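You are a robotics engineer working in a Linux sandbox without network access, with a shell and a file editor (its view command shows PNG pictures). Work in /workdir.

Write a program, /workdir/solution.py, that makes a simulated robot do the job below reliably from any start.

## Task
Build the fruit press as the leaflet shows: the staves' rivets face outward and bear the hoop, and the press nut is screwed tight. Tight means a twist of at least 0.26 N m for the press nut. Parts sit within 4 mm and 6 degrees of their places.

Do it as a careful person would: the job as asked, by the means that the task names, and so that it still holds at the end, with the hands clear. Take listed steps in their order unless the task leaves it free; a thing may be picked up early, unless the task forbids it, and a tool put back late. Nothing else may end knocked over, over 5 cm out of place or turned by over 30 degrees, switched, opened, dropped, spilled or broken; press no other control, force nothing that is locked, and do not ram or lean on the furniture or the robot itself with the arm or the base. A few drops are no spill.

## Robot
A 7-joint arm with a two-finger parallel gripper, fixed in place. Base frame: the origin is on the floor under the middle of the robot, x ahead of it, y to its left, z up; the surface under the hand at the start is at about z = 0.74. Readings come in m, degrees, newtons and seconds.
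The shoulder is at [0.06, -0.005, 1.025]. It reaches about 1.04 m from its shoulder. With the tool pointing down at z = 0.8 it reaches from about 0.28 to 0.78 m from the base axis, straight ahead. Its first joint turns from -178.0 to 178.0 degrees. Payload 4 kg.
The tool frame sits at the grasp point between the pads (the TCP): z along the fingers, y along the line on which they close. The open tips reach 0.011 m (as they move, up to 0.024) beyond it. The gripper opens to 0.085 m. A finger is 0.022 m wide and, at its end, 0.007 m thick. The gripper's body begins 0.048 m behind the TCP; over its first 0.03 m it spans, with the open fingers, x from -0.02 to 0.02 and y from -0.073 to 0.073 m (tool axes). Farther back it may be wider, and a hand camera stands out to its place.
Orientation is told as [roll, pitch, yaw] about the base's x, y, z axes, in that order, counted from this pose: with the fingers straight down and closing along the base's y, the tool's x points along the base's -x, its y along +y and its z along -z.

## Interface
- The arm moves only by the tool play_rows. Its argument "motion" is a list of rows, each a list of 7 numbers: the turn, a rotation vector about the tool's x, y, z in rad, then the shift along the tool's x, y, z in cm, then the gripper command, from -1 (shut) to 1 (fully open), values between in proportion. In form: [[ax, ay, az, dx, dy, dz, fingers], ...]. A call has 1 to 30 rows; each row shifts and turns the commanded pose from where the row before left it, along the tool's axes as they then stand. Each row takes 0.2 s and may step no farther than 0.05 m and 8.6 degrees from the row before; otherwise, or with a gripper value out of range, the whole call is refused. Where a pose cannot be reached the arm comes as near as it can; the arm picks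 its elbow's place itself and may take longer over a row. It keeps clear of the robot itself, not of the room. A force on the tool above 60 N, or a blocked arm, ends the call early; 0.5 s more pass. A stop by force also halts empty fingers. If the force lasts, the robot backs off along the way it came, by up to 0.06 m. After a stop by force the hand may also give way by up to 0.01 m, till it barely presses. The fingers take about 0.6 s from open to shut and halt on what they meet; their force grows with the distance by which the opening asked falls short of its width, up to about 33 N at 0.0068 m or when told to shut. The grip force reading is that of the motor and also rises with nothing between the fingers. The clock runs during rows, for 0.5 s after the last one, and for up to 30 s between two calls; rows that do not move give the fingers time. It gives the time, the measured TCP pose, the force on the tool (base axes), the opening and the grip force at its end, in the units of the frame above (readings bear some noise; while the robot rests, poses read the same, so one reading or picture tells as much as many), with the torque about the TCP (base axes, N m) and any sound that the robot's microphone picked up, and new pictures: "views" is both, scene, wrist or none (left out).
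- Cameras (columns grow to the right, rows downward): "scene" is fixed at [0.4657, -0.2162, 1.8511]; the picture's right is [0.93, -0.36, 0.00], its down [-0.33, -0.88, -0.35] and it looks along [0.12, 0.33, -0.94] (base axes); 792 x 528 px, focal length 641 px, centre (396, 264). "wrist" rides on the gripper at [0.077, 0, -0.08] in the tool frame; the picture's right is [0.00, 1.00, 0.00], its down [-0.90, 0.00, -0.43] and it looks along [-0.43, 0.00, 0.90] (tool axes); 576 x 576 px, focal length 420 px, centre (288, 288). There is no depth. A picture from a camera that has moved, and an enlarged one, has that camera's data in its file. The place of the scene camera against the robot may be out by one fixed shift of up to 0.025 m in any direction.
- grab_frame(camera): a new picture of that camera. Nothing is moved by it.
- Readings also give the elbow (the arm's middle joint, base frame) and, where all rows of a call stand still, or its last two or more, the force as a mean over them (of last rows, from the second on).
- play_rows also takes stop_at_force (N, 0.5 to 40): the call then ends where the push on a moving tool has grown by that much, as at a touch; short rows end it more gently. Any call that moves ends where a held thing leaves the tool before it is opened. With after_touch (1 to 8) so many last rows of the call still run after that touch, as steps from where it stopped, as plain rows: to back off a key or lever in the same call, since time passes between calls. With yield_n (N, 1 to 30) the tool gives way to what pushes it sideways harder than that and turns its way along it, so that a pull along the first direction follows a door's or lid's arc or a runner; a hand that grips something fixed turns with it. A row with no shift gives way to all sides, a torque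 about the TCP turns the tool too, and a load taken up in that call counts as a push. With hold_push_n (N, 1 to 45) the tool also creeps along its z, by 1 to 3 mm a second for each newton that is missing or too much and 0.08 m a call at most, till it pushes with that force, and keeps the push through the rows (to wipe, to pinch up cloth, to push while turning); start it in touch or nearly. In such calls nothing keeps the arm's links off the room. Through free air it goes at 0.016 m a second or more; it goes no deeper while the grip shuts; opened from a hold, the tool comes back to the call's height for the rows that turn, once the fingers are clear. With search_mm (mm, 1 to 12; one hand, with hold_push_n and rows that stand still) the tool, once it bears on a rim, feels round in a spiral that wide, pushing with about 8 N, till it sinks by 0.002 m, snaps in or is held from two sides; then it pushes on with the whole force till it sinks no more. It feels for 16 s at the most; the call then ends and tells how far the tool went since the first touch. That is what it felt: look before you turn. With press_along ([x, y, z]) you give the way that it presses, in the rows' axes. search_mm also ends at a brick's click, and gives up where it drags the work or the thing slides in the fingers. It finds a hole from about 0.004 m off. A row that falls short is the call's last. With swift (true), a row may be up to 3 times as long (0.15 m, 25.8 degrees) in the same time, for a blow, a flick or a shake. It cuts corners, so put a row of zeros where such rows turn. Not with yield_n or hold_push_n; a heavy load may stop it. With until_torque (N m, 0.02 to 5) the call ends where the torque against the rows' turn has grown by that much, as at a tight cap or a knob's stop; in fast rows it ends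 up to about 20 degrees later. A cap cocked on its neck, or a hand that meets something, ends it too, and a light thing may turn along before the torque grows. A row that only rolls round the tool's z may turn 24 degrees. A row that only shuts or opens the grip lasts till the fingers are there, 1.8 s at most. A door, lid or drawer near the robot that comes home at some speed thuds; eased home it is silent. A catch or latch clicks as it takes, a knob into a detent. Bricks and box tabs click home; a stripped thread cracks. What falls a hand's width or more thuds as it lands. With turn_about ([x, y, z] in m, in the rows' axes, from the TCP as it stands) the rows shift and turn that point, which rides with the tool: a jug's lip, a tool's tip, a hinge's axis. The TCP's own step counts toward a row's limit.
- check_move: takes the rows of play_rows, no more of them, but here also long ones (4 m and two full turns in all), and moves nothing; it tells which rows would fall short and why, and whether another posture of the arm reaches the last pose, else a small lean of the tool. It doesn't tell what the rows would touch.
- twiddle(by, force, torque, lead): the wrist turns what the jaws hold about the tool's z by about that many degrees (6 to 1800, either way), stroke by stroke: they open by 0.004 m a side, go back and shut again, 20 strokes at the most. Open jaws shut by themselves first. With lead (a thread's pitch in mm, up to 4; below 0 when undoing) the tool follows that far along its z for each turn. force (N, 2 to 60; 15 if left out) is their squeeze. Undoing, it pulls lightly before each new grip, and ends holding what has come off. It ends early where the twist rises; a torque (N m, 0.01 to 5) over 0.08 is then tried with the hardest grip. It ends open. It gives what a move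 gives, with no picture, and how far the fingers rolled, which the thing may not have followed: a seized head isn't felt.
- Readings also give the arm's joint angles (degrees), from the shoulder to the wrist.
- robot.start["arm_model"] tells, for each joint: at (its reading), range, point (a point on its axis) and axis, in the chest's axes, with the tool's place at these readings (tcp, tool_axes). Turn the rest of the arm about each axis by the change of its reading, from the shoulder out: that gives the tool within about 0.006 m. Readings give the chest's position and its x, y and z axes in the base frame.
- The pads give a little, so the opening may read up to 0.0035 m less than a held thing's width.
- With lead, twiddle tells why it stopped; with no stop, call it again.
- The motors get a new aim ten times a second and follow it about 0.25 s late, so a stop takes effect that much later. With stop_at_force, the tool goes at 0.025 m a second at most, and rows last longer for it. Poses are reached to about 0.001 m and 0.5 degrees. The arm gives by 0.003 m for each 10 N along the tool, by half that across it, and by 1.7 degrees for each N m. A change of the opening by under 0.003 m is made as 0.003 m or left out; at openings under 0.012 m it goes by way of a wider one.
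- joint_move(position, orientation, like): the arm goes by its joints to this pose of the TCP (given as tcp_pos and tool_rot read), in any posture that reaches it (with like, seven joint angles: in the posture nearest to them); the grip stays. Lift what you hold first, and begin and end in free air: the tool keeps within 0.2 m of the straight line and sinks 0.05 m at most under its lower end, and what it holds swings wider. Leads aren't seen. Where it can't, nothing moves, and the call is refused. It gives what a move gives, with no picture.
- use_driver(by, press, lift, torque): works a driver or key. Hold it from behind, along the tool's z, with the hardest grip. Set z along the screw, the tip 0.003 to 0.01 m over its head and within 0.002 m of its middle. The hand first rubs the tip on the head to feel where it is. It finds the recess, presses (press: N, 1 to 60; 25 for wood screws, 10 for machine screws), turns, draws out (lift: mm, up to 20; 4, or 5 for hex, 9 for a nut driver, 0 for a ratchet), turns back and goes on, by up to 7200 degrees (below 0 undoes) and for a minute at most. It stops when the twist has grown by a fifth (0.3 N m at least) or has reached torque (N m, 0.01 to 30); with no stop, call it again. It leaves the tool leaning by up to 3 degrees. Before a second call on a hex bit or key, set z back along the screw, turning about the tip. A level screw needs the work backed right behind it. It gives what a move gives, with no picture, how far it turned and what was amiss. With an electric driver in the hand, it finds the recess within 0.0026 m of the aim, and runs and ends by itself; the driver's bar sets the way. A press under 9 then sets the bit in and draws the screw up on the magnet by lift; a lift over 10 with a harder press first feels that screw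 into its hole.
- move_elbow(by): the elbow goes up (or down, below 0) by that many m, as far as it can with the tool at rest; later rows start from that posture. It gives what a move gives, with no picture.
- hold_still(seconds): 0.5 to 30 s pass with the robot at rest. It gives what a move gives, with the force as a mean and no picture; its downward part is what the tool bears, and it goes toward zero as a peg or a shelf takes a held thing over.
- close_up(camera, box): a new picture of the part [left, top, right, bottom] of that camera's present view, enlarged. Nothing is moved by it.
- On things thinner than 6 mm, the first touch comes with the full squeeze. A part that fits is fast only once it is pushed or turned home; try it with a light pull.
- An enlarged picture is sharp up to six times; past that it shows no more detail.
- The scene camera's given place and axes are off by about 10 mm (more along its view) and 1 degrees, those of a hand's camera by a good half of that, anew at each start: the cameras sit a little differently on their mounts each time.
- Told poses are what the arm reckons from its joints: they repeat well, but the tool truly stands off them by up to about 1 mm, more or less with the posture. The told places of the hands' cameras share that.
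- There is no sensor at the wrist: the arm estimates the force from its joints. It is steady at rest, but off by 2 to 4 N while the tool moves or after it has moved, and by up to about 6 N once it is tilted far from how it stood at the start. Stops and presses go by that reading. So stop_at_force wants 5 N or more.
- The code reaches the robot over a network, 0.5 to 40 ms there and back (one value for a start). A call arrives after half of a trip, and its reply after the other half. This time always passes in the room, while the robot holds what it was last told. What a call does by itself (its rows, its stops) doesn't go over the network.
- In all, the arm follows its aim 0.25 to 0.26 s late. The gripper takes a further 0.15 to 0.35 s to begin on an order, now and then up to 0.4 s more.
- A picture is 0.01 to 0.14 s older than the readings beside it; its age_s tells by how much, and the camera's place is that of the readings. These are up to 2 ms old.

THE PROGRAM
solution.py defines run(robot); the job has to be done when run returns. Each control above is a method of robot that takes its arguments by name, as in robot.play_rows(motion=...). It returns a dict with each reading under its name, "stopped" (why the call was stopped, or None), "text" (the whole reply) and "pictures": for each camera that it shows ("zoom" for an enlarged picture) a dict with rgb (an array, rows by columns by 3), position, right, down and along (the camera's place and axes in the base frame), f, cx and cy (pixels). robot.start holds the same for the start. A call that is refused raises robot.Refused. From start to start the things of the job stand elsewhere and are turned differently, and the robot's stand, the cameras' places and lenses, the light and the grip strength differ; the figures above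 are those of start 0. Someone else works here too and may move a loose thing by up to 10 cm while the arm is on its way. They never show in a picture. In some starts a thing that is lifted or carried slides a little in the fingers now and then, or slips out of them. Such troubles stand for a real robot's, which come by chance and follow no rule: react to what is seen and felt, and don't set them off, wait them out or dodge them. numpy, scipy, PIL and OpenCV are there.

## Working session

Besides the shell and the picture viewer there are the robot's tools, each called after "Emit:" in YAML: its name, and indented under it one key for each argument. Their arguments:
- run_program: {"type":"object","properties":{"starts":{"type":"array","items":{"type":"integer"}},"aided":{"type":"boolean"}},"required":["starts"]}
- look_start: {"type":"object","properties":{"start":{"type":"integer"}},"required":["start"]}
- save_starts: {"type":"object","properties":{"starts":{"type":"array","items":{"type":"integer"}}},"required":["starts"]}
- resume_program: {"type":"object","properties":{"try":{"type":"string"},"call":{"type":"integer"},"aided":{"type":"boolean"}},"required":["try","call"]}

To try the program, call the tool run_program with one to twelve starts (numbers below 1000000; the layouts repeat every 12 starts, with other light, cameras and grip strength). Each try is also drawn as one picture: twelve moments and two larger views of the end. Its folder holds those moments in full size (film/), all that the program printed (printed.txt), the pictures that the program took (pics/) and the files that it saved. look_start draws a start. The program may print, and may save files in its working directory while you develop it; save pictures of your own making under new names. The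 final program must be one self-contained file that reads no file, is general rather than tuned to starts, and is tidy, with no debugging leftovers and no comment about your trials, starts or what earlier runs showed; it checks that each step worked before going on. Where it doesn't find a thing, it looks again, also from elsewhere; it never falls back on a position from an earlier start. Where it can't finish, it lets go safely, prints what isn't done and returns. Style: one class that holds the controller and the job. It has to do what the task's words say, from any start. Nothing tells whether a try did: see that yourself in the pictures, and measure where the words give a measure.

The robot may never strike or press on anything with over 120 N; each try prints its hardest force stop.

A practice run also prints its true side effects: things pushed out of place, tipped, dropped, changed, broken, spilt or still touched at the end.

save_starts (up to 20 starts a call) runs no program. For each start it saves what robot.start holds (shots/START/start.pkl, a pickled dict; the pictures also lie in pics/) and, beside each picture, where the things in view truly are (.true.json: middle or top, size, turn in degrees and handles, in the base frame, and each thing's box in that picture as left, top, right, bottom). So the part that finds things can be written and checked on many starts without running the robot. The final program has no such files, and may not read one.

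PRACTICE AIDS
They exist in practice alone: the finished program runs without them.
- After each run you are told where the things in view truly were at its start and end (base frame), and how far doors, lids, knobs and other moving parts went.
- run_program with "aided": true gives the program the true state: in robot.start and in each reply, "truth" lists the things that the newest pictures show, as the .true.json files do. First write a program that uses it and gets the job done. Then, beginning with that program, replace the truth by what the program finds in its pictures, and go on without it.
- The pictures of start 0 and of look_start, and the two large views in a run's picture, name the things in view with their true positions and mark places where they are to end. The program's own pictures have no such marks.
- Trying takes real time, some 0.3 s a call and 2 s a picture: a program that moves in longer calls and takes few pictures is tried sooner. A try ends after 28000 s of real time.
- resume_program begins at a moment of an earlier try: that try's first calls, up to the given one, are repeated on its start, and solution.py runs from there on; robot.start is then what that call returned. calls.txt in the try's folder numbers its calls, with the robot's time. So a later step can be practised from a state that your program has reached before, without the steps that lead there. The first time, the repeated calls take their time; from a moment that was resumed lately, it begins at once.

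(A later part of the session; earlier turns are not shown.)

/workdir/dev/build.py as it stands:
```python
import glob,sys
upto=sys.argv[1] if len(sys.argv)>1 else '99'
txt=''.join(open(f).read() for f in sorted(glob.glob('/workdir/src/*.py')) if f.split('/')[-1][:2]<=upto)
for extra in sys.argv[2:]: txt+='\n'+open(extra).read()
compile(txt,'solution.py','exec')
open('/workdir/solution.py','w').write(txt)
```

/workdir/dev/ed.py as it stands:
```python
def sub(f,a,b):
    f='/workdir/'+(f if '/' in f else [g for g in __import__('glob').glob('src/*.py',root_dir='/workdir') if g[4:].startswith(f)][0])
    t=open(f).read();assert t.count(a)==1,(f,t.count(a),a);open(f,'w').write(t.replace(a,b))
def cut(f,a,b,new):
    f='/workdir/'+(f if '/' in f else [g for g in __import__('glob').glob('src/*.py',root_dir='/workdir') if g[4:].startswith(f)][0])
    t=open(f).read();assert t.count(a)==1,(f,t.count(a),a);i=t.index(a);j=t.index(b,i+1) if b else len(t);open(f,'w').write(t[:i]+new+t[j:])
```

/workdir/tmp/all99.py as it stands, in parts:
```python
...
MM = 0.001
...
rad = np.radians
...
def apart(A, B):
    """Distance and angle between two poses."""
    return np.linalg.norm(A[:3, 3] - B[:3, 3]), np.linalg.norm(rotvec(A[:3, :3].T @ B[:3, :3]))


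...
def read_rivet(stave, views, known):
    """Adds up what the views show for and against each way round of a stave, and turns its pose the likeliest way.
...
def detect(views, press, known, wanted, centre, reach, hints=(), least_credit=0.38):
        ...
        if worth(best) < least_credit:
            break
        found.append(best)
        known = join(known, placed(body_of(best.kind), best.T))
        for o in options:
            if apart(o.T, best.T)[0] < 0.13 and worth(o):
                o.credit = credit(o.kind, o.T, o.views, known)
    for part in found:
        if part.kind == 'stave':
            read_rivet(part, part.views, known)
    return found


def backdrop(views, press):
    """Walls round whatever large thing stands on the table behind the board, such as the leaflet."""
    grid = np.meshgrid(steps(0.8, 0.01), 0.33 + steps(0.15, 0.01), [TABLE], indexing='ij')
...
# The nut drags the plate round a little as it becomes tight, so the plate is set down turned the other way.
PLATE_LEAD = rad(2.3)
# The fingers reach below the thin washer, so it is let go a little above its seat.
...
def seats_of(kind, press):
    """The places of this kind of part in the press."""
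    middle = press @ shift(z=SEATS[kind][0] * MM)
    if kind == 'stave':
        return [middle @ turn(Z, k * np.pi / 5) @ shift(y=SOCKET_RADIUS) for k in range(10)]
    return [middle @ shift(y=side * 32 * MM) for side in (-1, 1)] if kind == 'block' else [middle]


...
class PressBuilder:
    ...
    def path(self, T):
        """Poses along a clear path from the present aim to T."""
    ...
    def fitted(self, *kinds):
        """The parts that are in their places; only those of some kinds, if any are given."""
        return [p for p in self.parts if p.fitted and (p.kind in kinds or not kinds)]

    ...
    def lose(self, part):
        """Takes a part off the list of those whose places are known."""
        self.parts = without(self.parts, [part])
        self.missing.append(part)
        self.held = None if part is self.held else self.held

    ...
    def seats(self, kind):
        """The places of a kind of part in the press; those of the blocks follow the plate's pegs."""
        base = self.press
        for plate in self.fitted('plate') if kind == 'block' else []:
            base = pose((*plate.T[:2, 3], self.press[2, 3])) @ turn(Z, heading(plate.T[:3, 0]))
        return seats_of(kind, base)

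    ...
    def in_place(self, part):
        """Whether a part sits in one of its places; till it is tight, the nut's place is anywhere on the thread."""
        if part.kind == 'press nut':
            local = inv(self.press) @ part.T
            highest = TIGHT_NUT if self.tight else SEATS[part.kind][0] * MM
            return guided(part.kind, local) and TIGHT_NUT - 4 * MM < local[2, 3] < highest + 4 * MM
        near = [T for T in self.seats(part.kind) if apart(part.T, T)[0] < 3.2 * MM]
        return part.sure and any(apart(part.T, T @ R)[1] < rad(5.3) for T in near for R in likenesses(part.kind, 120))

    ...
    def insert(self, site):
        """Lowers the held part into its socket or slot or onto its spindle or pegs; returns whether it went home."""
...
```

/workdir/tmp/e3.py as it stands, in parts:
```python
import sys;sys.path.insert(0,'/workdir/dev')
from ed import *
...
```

```bash
cd /workdir && cat src/50_class*
```

```text
class PressBuilder:
    """Drives the arm and builds the fruit press."""

    def __init__(self, robot):
        self.robot = robot
        self.arm = arm_of(robot.start)
        self.reading = robot.start
        self.aim = self.tool
        self.fingers = 1.0
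        picture = robot.start['pictures']['wrist']
        self.told_axes = self.tool[:3, :3].T @ camera_pose(picture)[:3, :3]
        self.mount = inv(self.tool) @ camera_pose(picture)
        self.press = None
        self.surroundings = shape()
        self.parts = []
        self.held = None
        self.missing = []
        self.mishaps = []
        self.fresh_looks = 6
        self.located = self.reviewed = self.tight = False
        self.views = []
        self.grey = 0.0
        self.settled = True
        self.lens = {'f': picture['f'], 'centre': np.array([picture['cx'], picture['cy']]),
                     'size': np.array(picture['rgb'].shape[1::-1])}

    # ------------------------------------------------------------ moving

    @property
    def tool(self):
        return tool_pose(self.reading)

    def play(self, poses, free=True, **options):
        """Runs through the poses; returns whether all were played. In free air the aim is trimmed to the readings."""
        for i in range(0, len(poses), 30):
            batch = poses[i:i + 30]
            self.reading = self.robot.play_rows(motion=rows_for(self.aim, batch, self.fingers), **options)
            self.settled = False
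            distance, angle = apart(batch[-1], self.tool)
            if self.reading['stopped'] or distance > 0.015 or angle > rad(3):
                self.aim = self.tool
                return False
            self.aim = batch[-1]
        if free:
            self.aim = nudged(self.aim, 0.25 * twist_between(self.aim, self.tool))
        return True

    def glide(self, T):
        """A straight move through free air."""
        return self.play(between(self.aim, T, 0.03))

    def settle(self):
        if not self.settled:
            self.reading, self.settled = self.robot.hold_still(seconds=0.5), True

    def inch(self, T, step, force=None):
        """A straight move that makes up for how far the arm stands off its aim; returns whether it went all the way."""
        poses = between(self.aim, nudged(T, twist_between(self.tool, self.aim)), step)
        return self.play(poses, free=False, **({'stop_at_force': force} if force else {}))

    def set_opening(self, opening):
        self.fingers = float(np.clip(2 * opening / FULL_OPENING - 1, -1, 1))

    def grip(self, opening):
        self.set_opening(opening)
        self.play([self.aim], free=False)

    def world(self, but=()):
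        """Everything that stands still, as one shape."""
        return join(placed(PRESS, self.press), self.surroundings, shapes_of(without(self.parts, [self.held, *but])))

    def load(self):
        """The solids that move with the tool."""
        hand = join(hand_at(self.reading['width']), hand_at((self.fingers + 1) / 2 * FULL_OPENING))
        if self.held:
            return join(hand, placed(only(SHAPES[self.held.kind], 'boxes', 'drums'), self.held.in_hand))
        return hand

    def joints(self, T):
        """The joint angles of the arm's simple model at a pose near the present one."""
        now = rad(self.reading['joint angles'])
        options = postures(self.arm, T, rad(steps(90, 3)))
        if options is None:
            return now
        options = np.r_[options, options * (1, 1, 1, 1, 1, -1, 1) + np.pi * np.array([0, 0, 0, 0, 1, 0, 1])]
        options += np.round((now - options) / (2 * np.pi)) * 2 * np.pi
        return options[np.argmin(np.linalg.norm(options - now, axis=1))]

    def route(self, start, goal, solids, cloud):
        """Poses along a clear path between two postures, raised at the shoulder as far as needed; or None."""
        first, last = forward(self.arm, start)[0], forward(self.arm, goal)[0]
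        ends = [(T, clearance(solids, T, cloud, self.press)) for T in (first, last)]
        for rise, ramp in ((0, 0.3), (0.12, 0.3), (0.24, 0.25), (0.24, 0.08), (0.4, 0.25), (0.4, 0.08), (0.6, 0.12)):
            def at(s):
                along = np.clip((s - 0.6 * (0.3 - ramp)) / (1 - 1.2 * (0.3 - ramp)), 0, 1)
                lift = rise * np.sin(np.pi / 2 * min(1, s / 0.3, (1 - s) / 0.3))
                return forward(self.arm, start + (goal - start) * along - lift * np.eye(7)[1])[0]

            poses, s, gap = [first], 0.0, ends[0][1]
            while s < 1 and len(poses) < 200:
                step = min(1 - s, 0.25)
                while True:
                    T = at(s + step)
                    excess = stride(poses[-1], T, np.clip(gap, 0.012, 0.045))
                    if excess <= 1:
                        break
                    step *= 0.93 / excess
                s, gap = s + step, clearance(solids, T, cloud, self.press)
                poses.append(T)
                if gap < min([0.028] + [g - 0.002 + 0.15 * apart(T, end)[0] for end, g in ends]):
                    break
            else:
                if s >= 1:
                    return poses[1:]
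        return None

    def escapes(self, T, solids, cloud):
        """Short straight ways from a pose into open space, each as a list of poses, the handiest first."""
        here, gap = posture(self.arm, T, LEAST_SPARE)[0], clearance(solids, T, cloud, self.press)
        ways = [(max(0.028 - gap, 0), [T])]
        for move in (0.035 * Z, -0.04 * T[:3, 2], 0.07 * Z, -0.08 * T[:3, 2], 0.12 * Z):
            poses = between(T, shift(*move) @ T, 0.018)
            gaps, there = [clearance(solids, P, cloud, self.press) for P in poses], posture(self.arm, poses[-1])[0]
            handy = there is not None and (here is None or effort(here, there) < 1.2)
            if handy and min(gaps) > min(gap - 3 * MM, 0.012):
                ways.append((max(0.028 - gaps[-1], 0) + 0.05 * np.linalg.norm(move), [T] + poses))
        return [poses for _, poses in sorted(ways, key=lambda way: way[0])]

    def path(self, T):
        """Poses along a clear path from the present aim to T."""
        solids, cloud = self.load(), self.world().cloud
        ways = list(itertools.product(*[enumerate(self.escapes(end, solids, cloud)) for end in (self.aim, T)]))
        for (_, out), (_, back) in sorted(ways, key=lambda pair: pair[0][0] + pair[1][0])[:10]:
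            poses = self.route(self.joints(out[-1]), posture(self.arm, back[-1], LEAST_SPARE)[0], solids, cloud)
            if poses:
                return out[1:] + between(out[-1], poses[0], 0.048, rad(8.5)) + poses[1:] + back[-2::-1]
        raise RuntimeError('there is no clear path')

    def travel(self, T):
        """Goes to a pose by a clear path."""
        if posture(self.arm, T, LEAST_SPARE)[0] is None:
            raise RuntimeError('a pose is out of reach')
        for _ in range(3):
            if self.play(self.path(T)):
                return
            if self.held:
                self.check_grip()
            if self.reading['stopped']:
                raise RuntimeError('the arm was stopped: ' + str(self.reading['stopped']))
        raise RuntimeError('the arm falls short of a pose')

    def reachable(self, T, solids, cloud, margin):
        in_reach = posture(self.arm, T, LEAST_SPARE)[0] is not None
        return in_reach and clearance(solids, T, cloud, self.press, margin + MM) >= margin

    # ------------------------------------------------------------ looking

    def snap(self, box=None):
        """A wrist picture, or an enlarged part of it."""
        self.settle()
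        if box is None:
            picture = self.robot.grab_frame(camera='wrist')['pictures']['wrist']
        else:
            picture = self.robot.close_up(camera='wrist', box=box)['pictures']['zoom']
        tool = pose(self.reading['tcp_pos'], camera_pose(picture)[:3, :3] @ self.told_axes.T)
        view = make_view(picture, tool @ self.mount, placed(hand_in_view(self.reading['width']), tool), self.grey)
        view.tool = tool
        return view

    def viewpoint(self, target, distance, azimuth, slant, roll):
        """The tool pose that shows the target, above the fingers in the picture, from this direction."""
        out = bearing(azimuth) * np.sin(slant) + Z * np.cos(slant)
        eye = frame(target + out * distance, -out, bearing(azimuth - np.pi / 2)) @ turn(Z, roll) @ turn(X, rad(-9))
        return eye @ inv(self.mount)

    def visit(self, poses):
        """Goes to each pose that can be reached, the nearest first, and yields there."""
        left = [(T, posture(self.arm, T, LEAST_SPARE)[0]) for T in poses]
        while left:
            now = rad(self.reading['joint angles'])
            T, _ = left.pop(int(np.argmin([effort(now, q) for _, q in left])))
            try:
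                self.travel(T)
            except RuntimeError:
                continue
            yield T

    def pictures_from(self, poses):
        return [self.snap() for _ in self.visit(poses)]

    def choose_views(self, points, aims, distance, count, slants=(30,), blockers=None, known=(), faces=None):
        """Up to count viewpoints that, with the known views, show the points from as many sides as can be.

        faces are the directions in which the points look, if they lie on flat faces."""
        sides = np.array([bearing(a) for a in np.arange(8) * np.pi / 4])

        def worth(eye):
            local = apply(inv(eye), points)
            u, v = (local[:, :2] / np.maximum(local[:, 2:], 1e-3) * self.lens['f'] / self.lens['centre']).T
            seen = (np.abs(u) < 0.92) & (v > -0.92) & ((v < 0.15) | ((v < 0.75) & (np.abs(u) < 0.35)))
            if blockers is not None:
                seen &= ~hidden(points, eye[:3, 3], blockers)
            out = eye[:3, 3] - points
            sharp = np.minimum(distance / np.linalg.norm(out, axis=1), 1) ** 2
            if faces is not None:
                sharp *= np.clip(dot(unit(out), faces) / 0.3, 0.05, 1)
            return (seen * sharp)[:, None] * np.clip(0.25 + unit(out) @ sides.T / 0.5, 0.1, 1)

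        options, azimuths, rolls = [], np.arange(10) * np.pi / 5, np.arange(4) * np.pi / 2
        for aim, azimuth, slant, roll in itertools.product(aims, azimuths, slants, rolls):
            T = self.viewpoint(aim, distance, azimuth, rad(slant), roll)
            q, strain = posture(self.arm, T)
            if q is not None and strain < 1.2:
                options.append((T, q, worth(T @ self.mount)))
        solids, cloud = self.load(), self.world().cloud
        have = sum((worth(view.eye) for view in known), np.zeros((len(points), 8)))
        chosen, postures_so_far = [], [rad(self.reading['joint angles'])]
        while options and len(chosen) < count:
            gains = [(np.exp(-have) * (1 - np.exp(-w))).sum() / (1 + 0.12 * min(effort(q, p) for p in postures_so_far))
                     for _, q, w in options]
            for i in np.argsort(gains)[::-1]:
                T, q, w = options[i]
                options[i] = None
                if clearance(solids, T, cloud, self.press) > 0.03:
                    chosen.append(T)
                    postures_so_far.append(q)
                    have = have + w
                    break
            options = [option for option in options if option is not None]
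        return chosen

    def locate_press(self):
        """Finds the press and, from several views of it, the wrist camera's true place on the hand."""
        picture = self.robot.start['pictures']['scene']
        scene = make_view(picture, camera_pose(picture))
        for guess in red_places(scene, TABLE_GUESS + 0.05) + [0.6 * bearing(a) for a in rad([0, 30, -30, 60, -60])]:
            self.press = shift(guess[0], guess[1], TABLE_GUESS - TABLE)
            self.surroundings = unexplored(self.press)
            for _ in self.visit(self.choose_views(self.press[None, :3, 3], [self.press[:3, 3]], 0.48, 1, (15, 25))):
                ring, found = find_ring(self.snap(), self.press, 0.14)
                if found > 0.6 and self.measure_press(ring):
                    return True
        return False

    def measure_press(self, ring):
        """Looks at the ring from all round, fits the press and the camera's mount, and returns whether they agree."""
        self.press = pose(ring[:3, 3]) @ turn(Z, heading(ring[:3, 0]))
        self.surroundings = unexplored(self.press)
        centre, solids, cloud = self.press[:3, 3], self.load(), self.world().cloud
        back, poses = heading(-centre), []
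        for azimuth, slant, roll in ((0, 40, 180), (-70, 32, 180), (70, 32, 180), (100, 32, 0), (-100, 32, 0),
                                     (180, 18, 0), (30, 30, 0)):
            options = [self.viewpoint(centre, distance, back + rad(azimuth), rad(slant - less), rad(roll))
                       for distance in (0.36, 0.41) for less in (0, 12)]
            poses += [T for T in options if self.reachable(T, solids, cloud, 0.03)][:1]
        views, rings, wide = [], [], []
        for _ in self.visit(poses):
            wide.append(self.snap())
            view = self.snap(zoom_box(wide[-1], centre, 0.115))
            ring, found = find_ring(view, self.press, 0.028)
            if found > 0.6:
                views.append(view)
                rings.append(ring)
        if len(views) < 4:
            return False
        T, mount = rough_mount(views, rings, self.mount)
        T, mount = calibrate(RING, T, views, mount, (3, 2.5, 2, 1.5, 1.2, 1, 0.8))
        for view in wide:
            view.eye = view.tool @ mount
        turns = [T @ turn(Z, k * np.pi / 5) for k in range(10)]
        T = max(turns, key=lambda T: rate(join(RACKS, BOARD_EDGE), T, wide, np.zeros((1, 6)), 1.5 * MM)[0])
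        self.press, self.mount = calibrate(PRESS, T, views + wide, mount, (1.5, 1.2, 1, 0.8, 0.7))
        self.views = wide
        return all(fit(RING, self.press, [view], (0.8,), give=[1e-5] * 6)[1] > 0.7 for view in views)

    def survey(self):
        """Takes pictures of the board and the table round it from many sides, and finds in them what is missing."""
        points = apply(self.press, [(x, y, BOARD) for x in steps(0.55, 0.05) for y in steps(0.25, 0.05) + 0.04
                                    if x < 0.05 or (y < 0.2 and round(x / 0.05) % 2)])
        aims = apply(self.press, [(x, y, BOARD) for x in steps(0.45, 0.15) for y in (-0.1, 0.04, 0.18)])
        views, self.views = self.views, []
        views += self.pictures_from(self.choose_views(points, aims, 0.40, 22 - len(views), known=views))
        self.grey = board_tint(views, self.press)
        for view in views:
            view.grey = self.grey
        picture = self.robot.grab_frame(camera='scene')['pictures']['scene']
        scene = make_view(picture, camera_pose(picture))
        scene.grey = board_tint([scene], self.press)
        self.surroundings = backdrop(views + [scene], self.press)
        self.take_stock(views, apply(self.press, (0, 0.06, 0)), (0.62, 0.28), 0.38)

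    def look_round(self, centre, radius, count):
        """Takes pictures of a spot from several sides and brings what is known of the parts there up to date."""
        points = centre + radius * np.array([(x, y, 0) for x in steps(0.8, 0.4) for y in steps(0.8, 0.4)])
        poses = self.choose_views(points, [centre], 0.22 + radius, count, (20, 35, 50), self.world())
        self.take_stock(self.pictures_from(poses), centre, (radius + 0.03, radius + 0.03), 0.48)

    def inspect(self, stave):
        """Looks at a stave's faces till it is sure where the rivet is."""
        stave.inspected, blockers = True, join(self.world([stave]), placed(SLAT, stave.T))
        open_ways = stave.signs > stave.signs[0] - 3
        heads, faces = rivet_places(stave.T)[open_ways], np.array([stave.T @ flip for flip in FLIPS])[open_ways, :3, 1]
        for _ in self.visit(self.choose_views(heads, [stave.T[:3, 3]], 0.25, 4, (15, 30, 50), blockers, faces=faces)):
            self.confirm(stave, self.snap())
            if stave.sure:
                return

    def fitted(self, *kinds):
        """The parts that are in their places; only those of some kinds, if any are given."""
        return [p for p in self.parts if p.fitted and (p.kind in kinds or not kinds)]

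    def loose(self):
        return [p for p in self.parts if not p.fitted]

    def lacking(self):
        return {kind: count - sum(p.kind == kind for p in self.parts) for kind, count in COUNTS.items()}

    def lose(self, part):
        """Takes a part off the list of those whose places are known."""
        self.parts = without(self.parts, [part])
        self.missing.append(part)
        self.held = None if part is self.held else self.held

    def take_stock(self, views, centre, reach, least_credit):
        """Checks the loose parts round the centre against new views, and looks in them for the lacking parts."""
        for part in list(self.parts):
            if not part.fitted and (np.abs(self.press[:3, :2].T @ (part.T[:3, 3] - centre)) < reach).all():
                seen = candidate(part.kind, part.T, views, self.world([part]))
                if seen.credit > 0.45 and len(seen.views) > 2:
                    part.T, part.views = seen.T, seen.views[:6]
                elif len(showing(views, part.T[:3, 3])) > 2:
                    self.lose(part)
        hints = self.missing + [Record(kind=p.kind, T=T) for p in self.missing if p.kind == self.due() != 'stave'
                                for T in self.seats(p.kind)]
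        found = detect(views, self.press, self.world(), self.lacking(), centre, reach, hints, least_credit)
        for part in found:
            former = min([p for p in self.missing if p.kind == part.kind], key=lambda p: apart(p.T, part.T)[0],
                         default=None)
            if former:
                self.missing = without(self.missing, [former])
                part.moves, part.setbacks = former.moves, former.setbacks
            part.fitted, part.views = self.in_place(part), part.views[:6]
        self.parts += found
        for view in views:
            view.maps.clear()
```

```bash
cd /workdir && rm -rf runs/025*/ck && cat > tmp/e1.py <<'EOF'
import sys
sys.path.insert(0,'/workdir/dev')
from ed import *
sub('70', """            if part.kind == 'stave':
                read_rivet(part, views, known)
            part.fitted = self.in_place(part)
            if part.credit < 0.3:
                self.lose(part)
""", """            if part.kind == 'stave':
                read_rivet(part, views, known)
        for part in self.fitted():
            part.fitted = self.in_place(part)
            if part.credit < 0.3:
                self.lose(part)
""")
sub('60', """        near = [T for T in self.seats(part.kind) if apart(part.T, T)[0] < 3.2 * MM]
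""", """        seats = self.seats(part.kind) + seats_of(part.kind, self.press)
        near = [T for T in seats if apart(part.T, T)[0] < 3.2 * MM]
""")
sub('45', "PLATE_LEAD = rad(2.3)", "PLATE_LEAD = rad(2.7)")
EOF
python3 tmp/e1.py && cp -r src tmp/src_bak8 && python3 dev/build.py 99 dev/harness.py dev/t2.py && cat dev/harness.py dev/t2.py | head -150; df -h /workdir | tail -1
```

```text
import fcntl,ctypes,resource,time,pickle,traceback,os
def lean(v): return np.arccos(np.clip(v[2],-1,1))
def dumpview(v): return dict(rgb=v.rgb,f=v.f,centre=v.centre,eye=v.eye,tool=getattr(v,'tool',None),hand=vars(v.hand),grey=v.grey)
def undumpview(v):
    w=make_view(dict(rgb=v['rgb'],f=v['f'],cx=v['centre'][0]+.5,cy=v['centre'][1]+.5),v['eye'],Record(**v['hand']),v['grey']);w.tool=v['tool'];return w
class Spy:
    def __init__(s,robot,n=0): s.robot=robot;s.start=robot.start;s.Refused=robot.Refused;s.n=n;s.pics=0;s.truth=[]
    def __getattr__(s,name):
        def f(**k):
            t0=time.time();r=getattr(s.robot,name)(**k);s.n+=1;SPENT[name]=SPENT.get(name,0)+time.time()-t0
            if r.get('truth'): s.truth=r['truth']
            if r.get('pictures'): s.pics+=1
            if name=='hold_still' and abs(r['moment'][2])>.4: LOG('   hold Mz',r['moment'][2])
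            if name=='play_rows':
                LOG(f"   #{s.n} r{len(k['motion'])} {' '.join(f'{a[:6]}={b}' for a,b in k.items() if a!='motion')} t{r['clock']} F{r['wrist_force']} Mz{r['moment'][2]} w{r['width']*1000:.1f} z{r['tcp_pos'][2]} {(r['stopped'] or '')[:70]} {r.get('sound') or ''}")
            return r
        return f
def LOG(*a):
    with open('log.txt','a') as f: print(*a,file=f)
def mm(v): return np.round(np.asarray(v)*1000,1).tolist()
def dtw(A,B):
    t=twist_between(A,B);return f'{np.round(np.degrees(t[:3]),1).tolist()} {mm(t[3:])}'
class Dev(PressBuilder):
    def light_state(s):
        d={k:v for k,v in vars(s).items() if k not in('robot','views','reading')}
        d['reading']={k:v for k,v in s.reading.items() if k not in('pictures','truth')}
        d['parts']=[Record(**{**vars(p),'views':[],'is_held':p is s.held}) for p in s.parts];d['missing']=[Record(**{**vars(p),'views':[]}) for p in s.missing];d['held']=None
        d['surroundings']=shape(cloud=s.surroundings.cloud.astype(np.float32))
        return d
    def checkpoint(s,tag=''):
        d=s.light_state();os.makedirs('ck',exist_ok=True)
        for p,q in zip(s.parts,d['parts']):
            for v in p.views[:6]:
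                if not hasattr(v,'file'):
                    v.file=os.path.abspath(f'ck/v{s.robot.n}_{id(v)}.pkl');pickle.dump(dumpview(v),open(v.file,'wb'))
                q.views.append(v.file)
        d['n']=s.robot.n;pickle.dump(d,open(f'ck/{s.robot.n}.pkl','wb'));LOG(f'CHECKPOINT {s.robot.n} {tag} clock {s.reading["clock"]} real {time.time()-T0:.0f} cpu {time.process_time():.0f} rss {resource.getrusage(0).ru_maxrss//1024} { {k[:4]:round(v) for k,v in SPENT.items()} }')
    def snap(s,box=None):
        v=super().snap(box)
        if s.parts and KEEP:
            os.makedirs('ck',exist_ok=True);d=s.light_state();d['surroundings']=shape();pickle.dump((dumpview(v),d,s.robot.truth),open(f'ck/p{s.robot.n}.pkl','wb'))
        return v
    def confirm(s,part,view,*a):
        T=part.T
        try: super().confirm(part,view,*a)
        finally: LOG(f'  p{s.robot.n} confirm {part.kind} credit {part.credit:.2f} {dtw(T,part.T)}',part.signs.round(1) if part.kind=='stave' else '')
    def measure_hold(s,view):
        T=s.held.in_hand;super().measure_hold(view);LOG(f'  p{s.robot.n} hold credit {s.held.credit:.2f} {dtw(T,s.held.in_hand)}')
    def sight(s,site,view):
        T=super().sight(site,view);LOG(f'  p{s.robot.n} sight {mm(T[:3,3]-site.T[:3,3])}');return T
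    def bring(s,T,height,step,force=None):
        h=super().bring(T,height,step,force);LOG(f'  bring {height*1000:.1f} -> {dtw(T,s.held.T)}');return h
    def take_stock(s,views,centre,reach,least):
        n=[p for p in s.parts];os.makedirs('ck',exist_ok=True)
        for v in views:
            v.file=os.path.abspath(f'ck/v{s.robot.n}_{id(v)}.pkl');pickle.dump(dumpview(v),open(v.file,'wb'))
        pickle.dump(([v.file for v in views],centre,reach,s.light_state()),open(f'ck/s{s.robot.n}.pkl','wb'))
        with open('/tmp/stock.lock','w') as lock:
            fcntl.flock(lock,fcntl.LOCK_EX);super().take_stock(views,centre,reach,least);ctypes.CDLL('libc.so.6').malloc_trim(0)
        LOG(f'  stock s{s.robot.n} {len(views)} views; new',[(p.kind[:5],round(float(p.credit),2),np.round(1000*apply(inv(s.press),p.T[:3,3])).astype(int).tolist(),int(p.sure),int(p.fitted)) for p in s.parts if not any(p is q for q in n)],'lacking',{k:v for k,v in s.lacking().items() if v})
    def make(s,m):
        if m.way=='push': t=f"push {mm(m.slide@s.press[:3,:3])} l{np.degrees(lean(-(m.part.T@m.grasp)[:3,2])):.0f}"
        else:
            a,b=m.part.T@m.grasp,m.target.T@m.grasp
            t=f"{m.part.kind}>{m.target.name} {m.way} c{m.cost:.1f} w{m.width*1000:.0f} g{m.gap*1000:.0f} l{np.degrees(lean(-a[:3,2])):.0f}/{np.degrees(lean(-b[:3,2])):.0f} sure {m.part.sure} to {mm(apply(inv(s.press),m.target.T[:3,3]))}"
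        s.checkpoint();LOG('MOVE',t,'from',mm(apply(inv(s.press),m.part.T[:3,3])))
        super().make(m)
    def advance(s):
        try: return super().advance()
        except Exception as e:
            LOG('TROUBLE',s.robot.n,repr(e))
            if not isinstance(e,(RuntimeError,s.robot.Refused)): LOG(traceback.format_exc())
            raise
    def screw(s,n): s.checkpoint();LOG('SCREW',mm(n.T[2,3]-s.press[2,3]));super().screw(n)
    def search(s,p): s.checkpoint();LOG('SEARCH',p.kind,p.searches,mm(apply(inv(s.press),p.T[:3,3])));super().search(p)
    def inspect(s,p): s.checkpoint();LOG('INSPECT',p.signs.round(1),mm(apply(inv(s.press),p.T[:3,3])));super().inspect(p)
    def review(s):
        s.checkpoint();P=[p for p in s.parts if p.fitted];super().review()
        LOG('REVIEW',[(p.kind[:2],round(float(p.credit),2),int(p.fitted),round(float(p.signs[0]-p.signs[1:].max()),1))+min([(round(1000*float(apart(p.T,T)[0]),1),round(float(np.degrees(min(apart(p.T,T@R)[1] for R in likenesses(p.kind,120)))),1)) for T in seats_of(p.kind,s.press)]) for p in P])
    def refuge(s): s.checkpoint();r=super().refuge();LOG('REFUGE',r.name,mm(apply(inv(s.press),r.T[:3,3])));return r
    def next_move(s,parts,*a):
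        t=time.process_time();m=super().next_move(parts,*a)
        if not m: s.checkpoint();LOG('NOMOVE',[p.kind for p in parts],round(time.process_time()-t))
        return m
def restore(d,robot=None):
    B=Dev.__new__(Dev);B.__dict__.update(d);B.views=[];B.robot=robot;B.surroundings=shape(cloud=B.surroundings.cloud.astype(float))
    cache={}
    for p in B.parts:
        for f in p.views:
            if f not in cache: cache[f]=undumpview(pickle.load(open(f,'rb')));cache[f].file=f
        p.views=[cache[f] for f in p.views]
        if p.is_held: B.held=p
    return B
def begin(robot,path=None):
    if path is None: return Dev(Spy(robot))
    d=pickle.load(open(path,'rb'));return restore(d,Spy(robot,d['n']))
SPENT={};T0=time.time();KEEP=True
def run(robot):
    B=begin(robot);B.build();B.checkpoint('end')
/dev/vda        252G  4.7G   77G   6% /
```

Emit:
run_program:
  starts: [40,44,45,46,48,59]

```text
start 40: the program ran to its end; ended at 2237 s after 1414 calls; force stops 0; side effects: none; picture: runs/026_start40/film.png
truly, at the start (base frame, m): press stave middle [0.616, 0.302, 0.757], turned 1.0 degrees; press stave middle [0.581, 0.12, 0.773], turned 106.0 degrees; press stave middle [0.509, 0.099, 0.762], turned 173.0 degrees; press stave middle [0.509, 0.226, 0.757], turned -112.0 degrees; press stave middle [0.71, 0.391, 0.795], turned 10.0 degrees; press stave middle [0.417, 0.331, 0.752], turned -46.0 degrees; press stave middle [0.428, 0.128, 0.752], turned -101.0 degrees; press stave middle [0.658, 0.345, 0.784], turned -98.0 degrees; press stave middle [0.395, 0.183, 0.795], turned -130.0 degrees; press stave middle [0.438, 0.238, 0.757], turned 167.0 degrees; pressing block middle [0.72, 0.343, 0.769], turned -2.0 degrees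; pressing block middle [0.393, -0.106, 0.758], turned -85.0 degrees; drain tube middle [0.604, 0.403, 0.782], turned 159.0 degrees; press hoop middle [0.707, -0.276, 0.76], turned -89.0 degrees; pressing plate middle [0.5, -0.25, 0.767], turned -90.0 degrees; thrust disc middle [0.508, -0.571, 0.746], turned 146.0 degrees
truly, at the end (base frame, m): press stave middle [0.632, -0.098, 0.842], turned 54.0 degrees; press stave middle [0.601, 0.001, 0.842], turned 162.0 degrees; press stave middle [0.633, -0.022, 0.842], turned 126.0 degrees; press stave middle [0.528, -0.098, 0.842], turned -54.0 degrees; press stave middle [0.528, -0.022, 0.842], turned -126.0 degrees; press stave middle [0.516, -0.06, 0.842], turned -90.0 degrees; press stave middle [0.56, -0.121, 0.842], turned -18.0 degrees; press stave middle [0.561, 0.002, 0.842], turned -162.0 degrees; press stave middle [0.6, -0.122, 0.842], turned 17.0 degrees; press stave middle [0.645, -0.06, 0.842], turned 90.0 degrees; pressing block middle [0.549, -0.06, 0.902], turned 90.0 degrees; pressing block middle [0.612, -0.06, 0.902], turned -91.0 degrees; press hoop middle [0.581, -0.06, 0.88], turned -90.0 degrees; pressing plate middle [0.58, -0.06, 0.888], turned -90.0 degrees; thrust disc middle [0.581, -0.06, 0.926], turned -107.0 degrees; brass washer middle [0.58, -0.061, 0.933], turned -12.0 degrees
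Setback: the fingers did not close on the stave as they should
The press is built and its nut is tight.

start 44: the program ran to its end; ended at 1811 s after 1166 calls; force stops 0; side effects: none; picture: runs/026_start44/film.png
truly, at the start (base frame, m): press stave middle [0.486, 0.576, 0.746], turned 92.0 degrees; press stave middle [0.347, 0.656, 0.795], turned 7.0 degrees; press stave middle [0.197, 0.564, 0.795], turned 75.0 degrees; press stave middle [0.219, 0.3, 0.755], turned -166.0 degrees; press stave middle [0.473, 0.471, 0.757], turned -125.0 degrees; press stave middle [0.133, 0.496, 0.795], turned 101.0 degrees; press stave middle [0.177, 0.514, 0.795], turned -109.0 degrees; press stave middle [0.145, 0.352, 0.795], turned -51.0 degrees; press stave middle [0.534, 0.485, 0.753], turned -147.0 degrees; press stave middle [0.433, 0.613, 0.748], turned 85.0 degrees; pressing block middle [0.254, 0.241, 0.767], turned -79.0 degrees; pressing block middle [0.415, 0.079, 0.765], turned 175.0 degrees; drain tube middle [0.284, 0.633, 0.782], turned 164.0 degrees; press hoop middle [0.745, 0.115, 0.76], turned -45.0 degrees; pressing plate middle [0.601, 0.035, 0.767], turned -45.0 degrees; thrust disc middle [0.826, -0.192, 0.746], turned 51.0 degrees
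truly, at the end (base frame, m): press stave middle [0.588, 0.236, 0.842], turned 99.0 degrees; press stave middle [0.581, 0.197, 0.842], turned 63.0 degrees; press stave middle [0.513, 0.163, 0.842], turned -10.0 degrees; press stave middle [0.553, 0.169, 0.842], turned 27.0 degrees; press stave middle [0.478, 0.181, 0.842], turned -45.0 degrees; press stave middle [0.494, 0.284, 0.842], turned -154.0 degrees; press stave middle [0.459, 0.217, 0.842], turned -81.0 degrees; press stave middle [0.569, 0.272, 0.842], turned 135.0 degrees; press stave middle [0.533, 0.291, 0.842], turned 171.0 degrees; press stave middle [0.466, 0.256, 0.842], turned -117.0 degrees; pressing block middle [0.502, 0.202, 0.902], turned 138.0 degrees; pressing block middle [0.544, 0.25, 0.902], turned -43.0 degrees; drain tube middle [0.523, 0.227, 0.829], turned 43.0 degrees; press hoop middle [0.524, 0.227, 0.88], turned -45.0 degrees; pressing plate middle [0.523, 0.226, 0.888], turned -42.0 degrees; thrust disc middle [0.524, 0.227, 0.926], turned 125.0 degrees
Setback: the arm falls short of a pose
Setback: the arm falls short of a pose
Setback: the arm falls short of a pose
Setback: the arm falls short of a pose
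Setback: the arm falls short of a pose
Setback: the arm falls short of a pose
Setback: the arm falls short of a pose
Setback: the arm falls short of a pose
Setback: the arm falls short of a pose
Setback: the fingers met something on their way to the block
The press is built and its nut is tight.

start 45: the program ran to its end; ended at 2207 s after 1479 calls; force stops 0; side effects: none; picture: runs/026_start45/film.png
truly, at the start (base frame, m): press stave middle [0.299, 0.459, 0.758], turned -156.0 degrees; press stave middle [0.3, 0.588, 0.757], turned -134.0 degrees; press stave middle [0.177, 0.563, 0.766], turned 112.0 degrees; press stave middle [0.409, 0.406, 0.774], turned -99.0 degrees; press stave middle [0.304, 0.292, 0.757], turned 43.0 degrees; press stave middle [0.229, 0.382, 0.755], turned 134.0 degrees; press stave middle [0.593, 0.434, 0.758], turned -158.0 degrees; press stave middle [0.201, 0.399, 0.752], turned -48.0 degrees; press stave middle [0.318, 0.711, 0.754], turned 64.0 degrees; press stave middle [0.3, 0.47, 0.769], turned 127.0 degrees; pressing block middle [0.16, 0.573, 0.758], turned 58.0 degrees; pressing block middle [0.533, 0.535, 0.766], turned -122.0 degrees; drain tube middle [0.186, 0.532, 0.793], turned -137.0 degrees; press hoop middle [0.745, 0.186, 0.76], turned -45.0 degrees; pressing plate middle [0.601, 0.106, 0.767], turned -45.0 degrees; thrust disc middle [0.614, -0.048, 0.753], turned -36.0 degrees
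truly, at the end (base frame, m): press stave middle [0.513, 0.234, 0.842], turned -9.0 degrees; press stave middle [0.478, 0.252, 0.842], turned -45.0 degrees; press stave middle [0.495, 0.355, 0.842], turned -153.0 degrees; press stave middle [0.553, 0.24, 0.842], turned 27.0 degrees; press stave middle [0.57, 0.343, 0.842], turned 135.0 degrees; press stave middle [0.581, 0.268, 0.842], turned 62.0 degrees; press stave middle [0.466, 0.327, 0.842], turned -117.0 degrees; press stave middle [0.588, 0.307, 0.842], turned 99.0 degrees; press stave middle [0.534, 0.362, 0.842], turned 171.0 degrees; press stave middle [0.46, 0.287, 0.842], turned -81.0 degrees; pressing block middle [0.55, 0.314, 0.902], turned 123.0 degrees; pressing block middle [0.496, 0.28, 0.902], turned 121.0 degrees; drain tube middle [0.523, 0.298, 0.829], turned -9.0 degrees; press hoop middle [0.524, 0.299, 0.88], turned -45.0 degrees; pressing plate middle [0.523, 0.297, 0.888], turned -56.0 degrees; thrust disc middle [0.524, 0.298, 0.926], turned 120.0 degrees
Setback: the stave is not where it was
The press is built and its nut is tight.

start 46: the program ran to its end; ended at 2004 s after 1344 calls; force stops 0; side effects: none; picture: runs/026_start46/film.png
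truly, at the start (base frame, m): press stave middle [0.672, 0.039, 0.757], turned -11.0 degrees; press stave middle [0.727, 0.098, 0.768], turned 62.0 degrees; press stave middle [0.455, 0.051, 0.795], turned 118.0 degrees; press stave middle [0.538, 0.116, 0.757], turned 75.0 degrees; press stave middle [0.59, 0.028, 0.757], turned 54.0 degrees; press stave middle [0.495, 0.051, 0.757], turned 12.0 degrees; press stave middle [0.703, 0.362, 0.795], turned -111.0 degrees; press stave middle [0.542, 0.345, 0.795], turned -54.0 degrees; press stave middle [0.776, 0.123, 0.757], turned -175.0 degrees; press stave middle [0.82, 0.097, 0.795], turned -105.0 degrees; pressing block middle [0.498, 0.195, 0.769], turned -137.0 degrees; pressing block middle [0.662, 0.336, 0.765], turned 100.0 degrees; drain tube middle [0.588, 0.278, 0.793], turned -60.0 degrees; press hoop middle [0.696, -0.38, 0.76], turned 89.0 degrees; pressing plate middle [0.55, -0.3, 0.767], turned -90.0 degrees; thrust disc middle [0.456, -0.442, 0.755], turned 135.0 degrees
truly, at the end (base frame, m): press stave middle [0.683, -0.072, 0.842], turned 126.0 degrees; press stave middle [0.61, -0.171, 0.842], turned -18.0 degrees; press stave middle [0.578, -0.148, 0.842], turned -53.0 degrees; press stave middle [0.695, -0.11, 0.842], turned 90.0 degrees; press stave middle [0.566, -0.11, 0.842], turned -89.0 degrees; press stave middle [0.682, -0.148, 0.842], turned 54.0 degrees; press stave middle [0.578, -0.072, 0.842], turned -125.0 degrees; press stave middle [0.651, -0.048, 0.842], turned 162.0 degrees; press stave middle [0.61, -0.048, 0.842], turned -162.0 degrees; press stave middle [0.65, -0.171, 0.842], turned 17.0 degrees; pressing block middle [0.598, -0.11, 0.902], turned 91.0 degrees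; pressing block middle [0.663, -0.11, 0.902], turned 90.0 degrees; press hoop middle [0.631, -0.109, 0.88], turned 90.0 degrees; pressing plate middle [0.63, -0.109, 0.888], turned -89.0 degrees; thrust disc middle [0.631, -0.11, 0.926], turned -102.0 degrees; brass washer middle [0.63, -0.11, 0.933], turned -43.0 degrees
Setback: the stave does not go in
Setback: the stave has slid too far in the fingers
The press is built and its nut is tight.

start 48: the program ran to its end; ended at 2050 s after 1352 calls; force stops 0; side effects: none; picture: runs/026_start48/film.png
truly, at the start (base frame, m): press stave middle [0.38, 0.145, 0.755], turned 70.0 degrees; press stave middle [0.533, 0.336, 0.769], turned 134.0 degrees; press stave middle [0.453, 0.525, 0.752], turned 63.0 degrees; press stave middle [0.257, 0.338, 0.763], turned 43.0 degrees; press stave middle [0.636, 0.329, 0.757], turned -140.0 degrees; press stave middle [0.472, 0.445, 0.772], turned 147.0 degrees; press stave middle [0.307, 0.501, 0.795], turned -160.0 degrees; press stave middle [0.26, 0.408, 0.756], turned 89.0 degrees; press stave middle [0.287, 0.238, 0.752], turned -101.0 degrees; press stave middle [0.465, 0.468, 0.757], turned 51.0 degrees; pressing block middle [0.352, 0.363, 0.769], turned -37.0 degrees; pressing block middle [0.4, 0.216, 0.769], turned -45.0 degrees; drain tube middle [0.612, 0.409, 0.782], turned 68.0 degrees; press hoop middle [0.815, 0.044, 0.76], turned -45.0 degrees; pressing plate middle [0.659, -0.058, 0.767], turned -59.0 degrees; thrust disc middle [0.868, -0.286, 0.746], turned -64.0 degrees
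truly, at the end (base frame, m): press stave middle [0.64, 0.201, 0.842], turned 135.0 degrees; press stave middle [0.53, 0.146, 0.842], turned -81.0 degrees; press stave middle [0.604, 0.219, 0.842], turned 171.0 degrees; press stave middle [0.584, 0.091, 0.842], turned -9.0 degrees; press stave middle [0.623, 0.098, 0.842], turned 27.0 degrees; press stave middle [0.548, 0.11, 0.842], turned -45.0 degrees; press stave middle [0.565, 0.213, 0.842], turned -152.0 degrees; press stave middle [0.658, 0.166, 0.842], turned 99.0 degrees; press stave middle [0.537, 0.185, 0.842], turned -117.0 degrees; press stave middle [0.652, 0.126, 0.842], turned 63.0 degrees; pressing block middle [0.574, 0.133, 0.902], turned -44.0 degrees; pressing block middle [0.616, 0.178, 0.902], turned -44.0 degrees; drain tube middle [0.595, 0.155, 0.829], turned 52.0 degrees; press hoop middle [0.594, 0.155, 0.88], turned -45.0 degrees; pressing plate middle [0.595, 0.156, 0.888], turned -43.0 degrees; thrust disc middle [0.595, 0.156, 0.926], turned 55.0 degrees
Setback: the stave is not where it was
Setback: the stave is not where it was
Setback: the stave is not where it was
The press is built and its nut is tight.

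start 59: the program ran to its end; ended at 2052 s after 1330 calls; force stops 0; side effects: none; picture: runs/026_start59/film.png
truly, at the start (base frame, m): press stave middle [0.315, 0.441, 0.763], turned -60.0 degrees; press stave middle [0.388, 0.622, 0.795], turned 25.0 degrees; press stave middle [0.148, 0.524, 0.757], turned 59.0 degrees; press stave middle [0.286, 0.711, 0.751], turned 115.0 degrees; press stave middle [0.562, 0.459, 0.795], turned 116.0 degrees; press stave middle [0.385, 0.558, 0.757], turned -161.0 degrees; press stave middle [0.324, 0.695, 0.795], turned 55.0 degrees; press stave middle [0.174, 0.369, 0.757], turned 48.0 degrees; press stave middle [0.461, 0.532, 0.751], turned -177.0 degrees; press stave middle [0.119, 0.734, 0.795], turned -26.0 degrees; pressing block middle [0.043, 0.436, 0.751], turned 115.0 degrees; pressing block middle [-0.008, 0.581, 0.769], turned -113.0 degrees; drain tube middle [0.345, 0.615, 0.793], turned -106.0 degrees; press hoop middle [0.603, 0.257, 0.76], turned -45.0 degrees; pressing plate middle [0.429, 0.165, 0.767], turned -126.0 degrees; thrust disc middle [0.474, 0.061, 0.757], turned 44.0 degrees
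truly, at the end (base frame, m): press stave middle [0.353, 0.426, 0.842], turned -153.0 degrees; press stave middle [0.324, 0.397, 0.842], turned -117.0 degrees; press stave middle [0.392, 0.432, 0.842], turned 171.0 degrees; press stave middle [0.336, 0.322, 0.842], turned -45.0 degrees; press stave middle [0.446, 0.378, 0.842], turned 99.0 degrees; press stave middle [0.428, 0.414, 0.842], turned 135.0 degrees; press stave middle [0.411, 0.31, 0.842], turned 26.0 degrees; press stave middle [0.318, 0.358, 0.842], turned -81.0 degrees; press stave middle [0.44, 0.338, 0.842], turned 63.0 degrees; press stave middle [0.372, 0.304, 0.842], turned -10.0 degrees; pressing block middle [0.406, 0.391, 0.902], turned 134.0 degrees; pressing block middle [0.36, 0.345, 0.902], turned 135.0 degrees; drain tube middle [0.382, 0.368, 0.829], turned -153.0 degrees; press hoop middle [0.383, 0.369, 0.88], turned -45.0 degrees; pressing plate middle [0.382, 0.368, 0.888], turned 135.0 degrees; thrust disc middle [0.383, 0.368, 0.926], turned 8.0 degrees
Setback: the stave has slipped out of the fingers
Setback: the block has slipped out of the fingers
Setback: the block is not where it was
Setback: the press nut has slipped out of the fingers
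Not done: stave not in place
```

```bash
cd /workdir && grep -n -E "MOVE (plate|block|thrust|washer|press nut)|SCREW|REVIEW|TROUBLE|hold Mz" runs/026_start45/log.txt | cut -c1-330 | tail -50
```

```text
669:TROUBLE 633 RuntimeError('the stave is not where it was')
732:   hold Mz 0.42
1175:REVIEW [('st', 0.66, 1, 6.0, 0.6, 0.9), ('dr', 0.73, 1, 0.0, 0.9, 0.3), ('st', 0.56, 1, 6.8, 0.4, 0.8), ('st', 0.6, 1, 2.7, 0.3, 0.5), ('st', 0.65, 1, 7.9, 0.6, 0.3), ('st', 0.56, 1, 6.1, 0.2, 0.2), ('st', 0.58, 1, 4.5, 0.1, 0.8), ('st', 0.63, 1, 5.6, 0.6, 0.3), ('st', 0.57, 1, 8.8, 0.4, 0.2), ('st', 0.62, 1, 7.7, 0.5, 0.4)
1209:MOVE plate>press firm c1.2 w32 g7 l30/30 sure True to [0.0, 0.0, 79.0] from [190.4, -79.6, -42.4]
1241:MOVE block>press firm c2.3 w22 g7 l12/30 sure True to [1.8, -32.2, 93.0] from [-162.4, 176.0, -43.4]
1272:MOVE block>press firm c0.8 w54 g7 l0/0 sure True to [-1.5, 31.7, 93.0] from [-452.8, -62.3, -51.0]
1302:MOVE thrust disc>press firm c1.2 w58 g7 l1/15 sure True to [0.0, 0.0, 117.0] from [308.8, -179.8, -57.1]
1334:MOVE washer>press firm c2.8 w36 g7 l15/15 sure True to [-0.0, 0.0, 129.5] from [379.3, -74.3, -49.2]
1366:MOVE press nut>press firm c1.7 w32 g7 l30/30 sure True to [0.0, 0.0, 152.7] from [479.6, 56.1, -54.7]
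1396:SCREW 152.9
1408:SCREW 150.8
1420:SCREW 149.6
1432:SCREW 148.7
1444:SCREW 147.7
1456:SCREW 146.8
1468:SCREW 145.6
1480:SCREW 144.9
1492:SCREW 144.1
1504:SCREW 143.5
1516:SCREW 142.6
1528:SCREW 141.5
1540:SCREW 141.0
1556:   hold Mz 0.45
1559:   hold Mz 0.43
1561:   hold Mz 0.43
1564:   hold Mz 0.46
1566:   hold Mz 0.41
1568:   hold Mz 0.52
1570:   hold Mz 0.5
1572:   hold Mz 0.57
1574:   hold Mz 0.6
1576:   hold Mz 0.64
1586:REVIEW [('st', 0.71, 1, 6.0, 1.1, 1.0), ('pr', 0.61, 1, 0.0, 11.9, 0.8), ('wa', 0.75, 1, 0.0, 1.3, 0.5), ('pl', 0.7, 1, 0.0, 0.5, 3.0), ('dr', 0.62, 1, 0.0, 0.8, 0.3), ('bl', 0.43, 1, 0.0, 1.9, 2.8), ('st', 0.56, 1, 8.3, 0.8, 1.1), ('st', 0.55, 1, 2.7, 1.2, 1.1), ('st', 0.61, 1, 10.0, 0.6, 0.8), ('st', 0.54, 1, 7.1, 0.4, 0.
```

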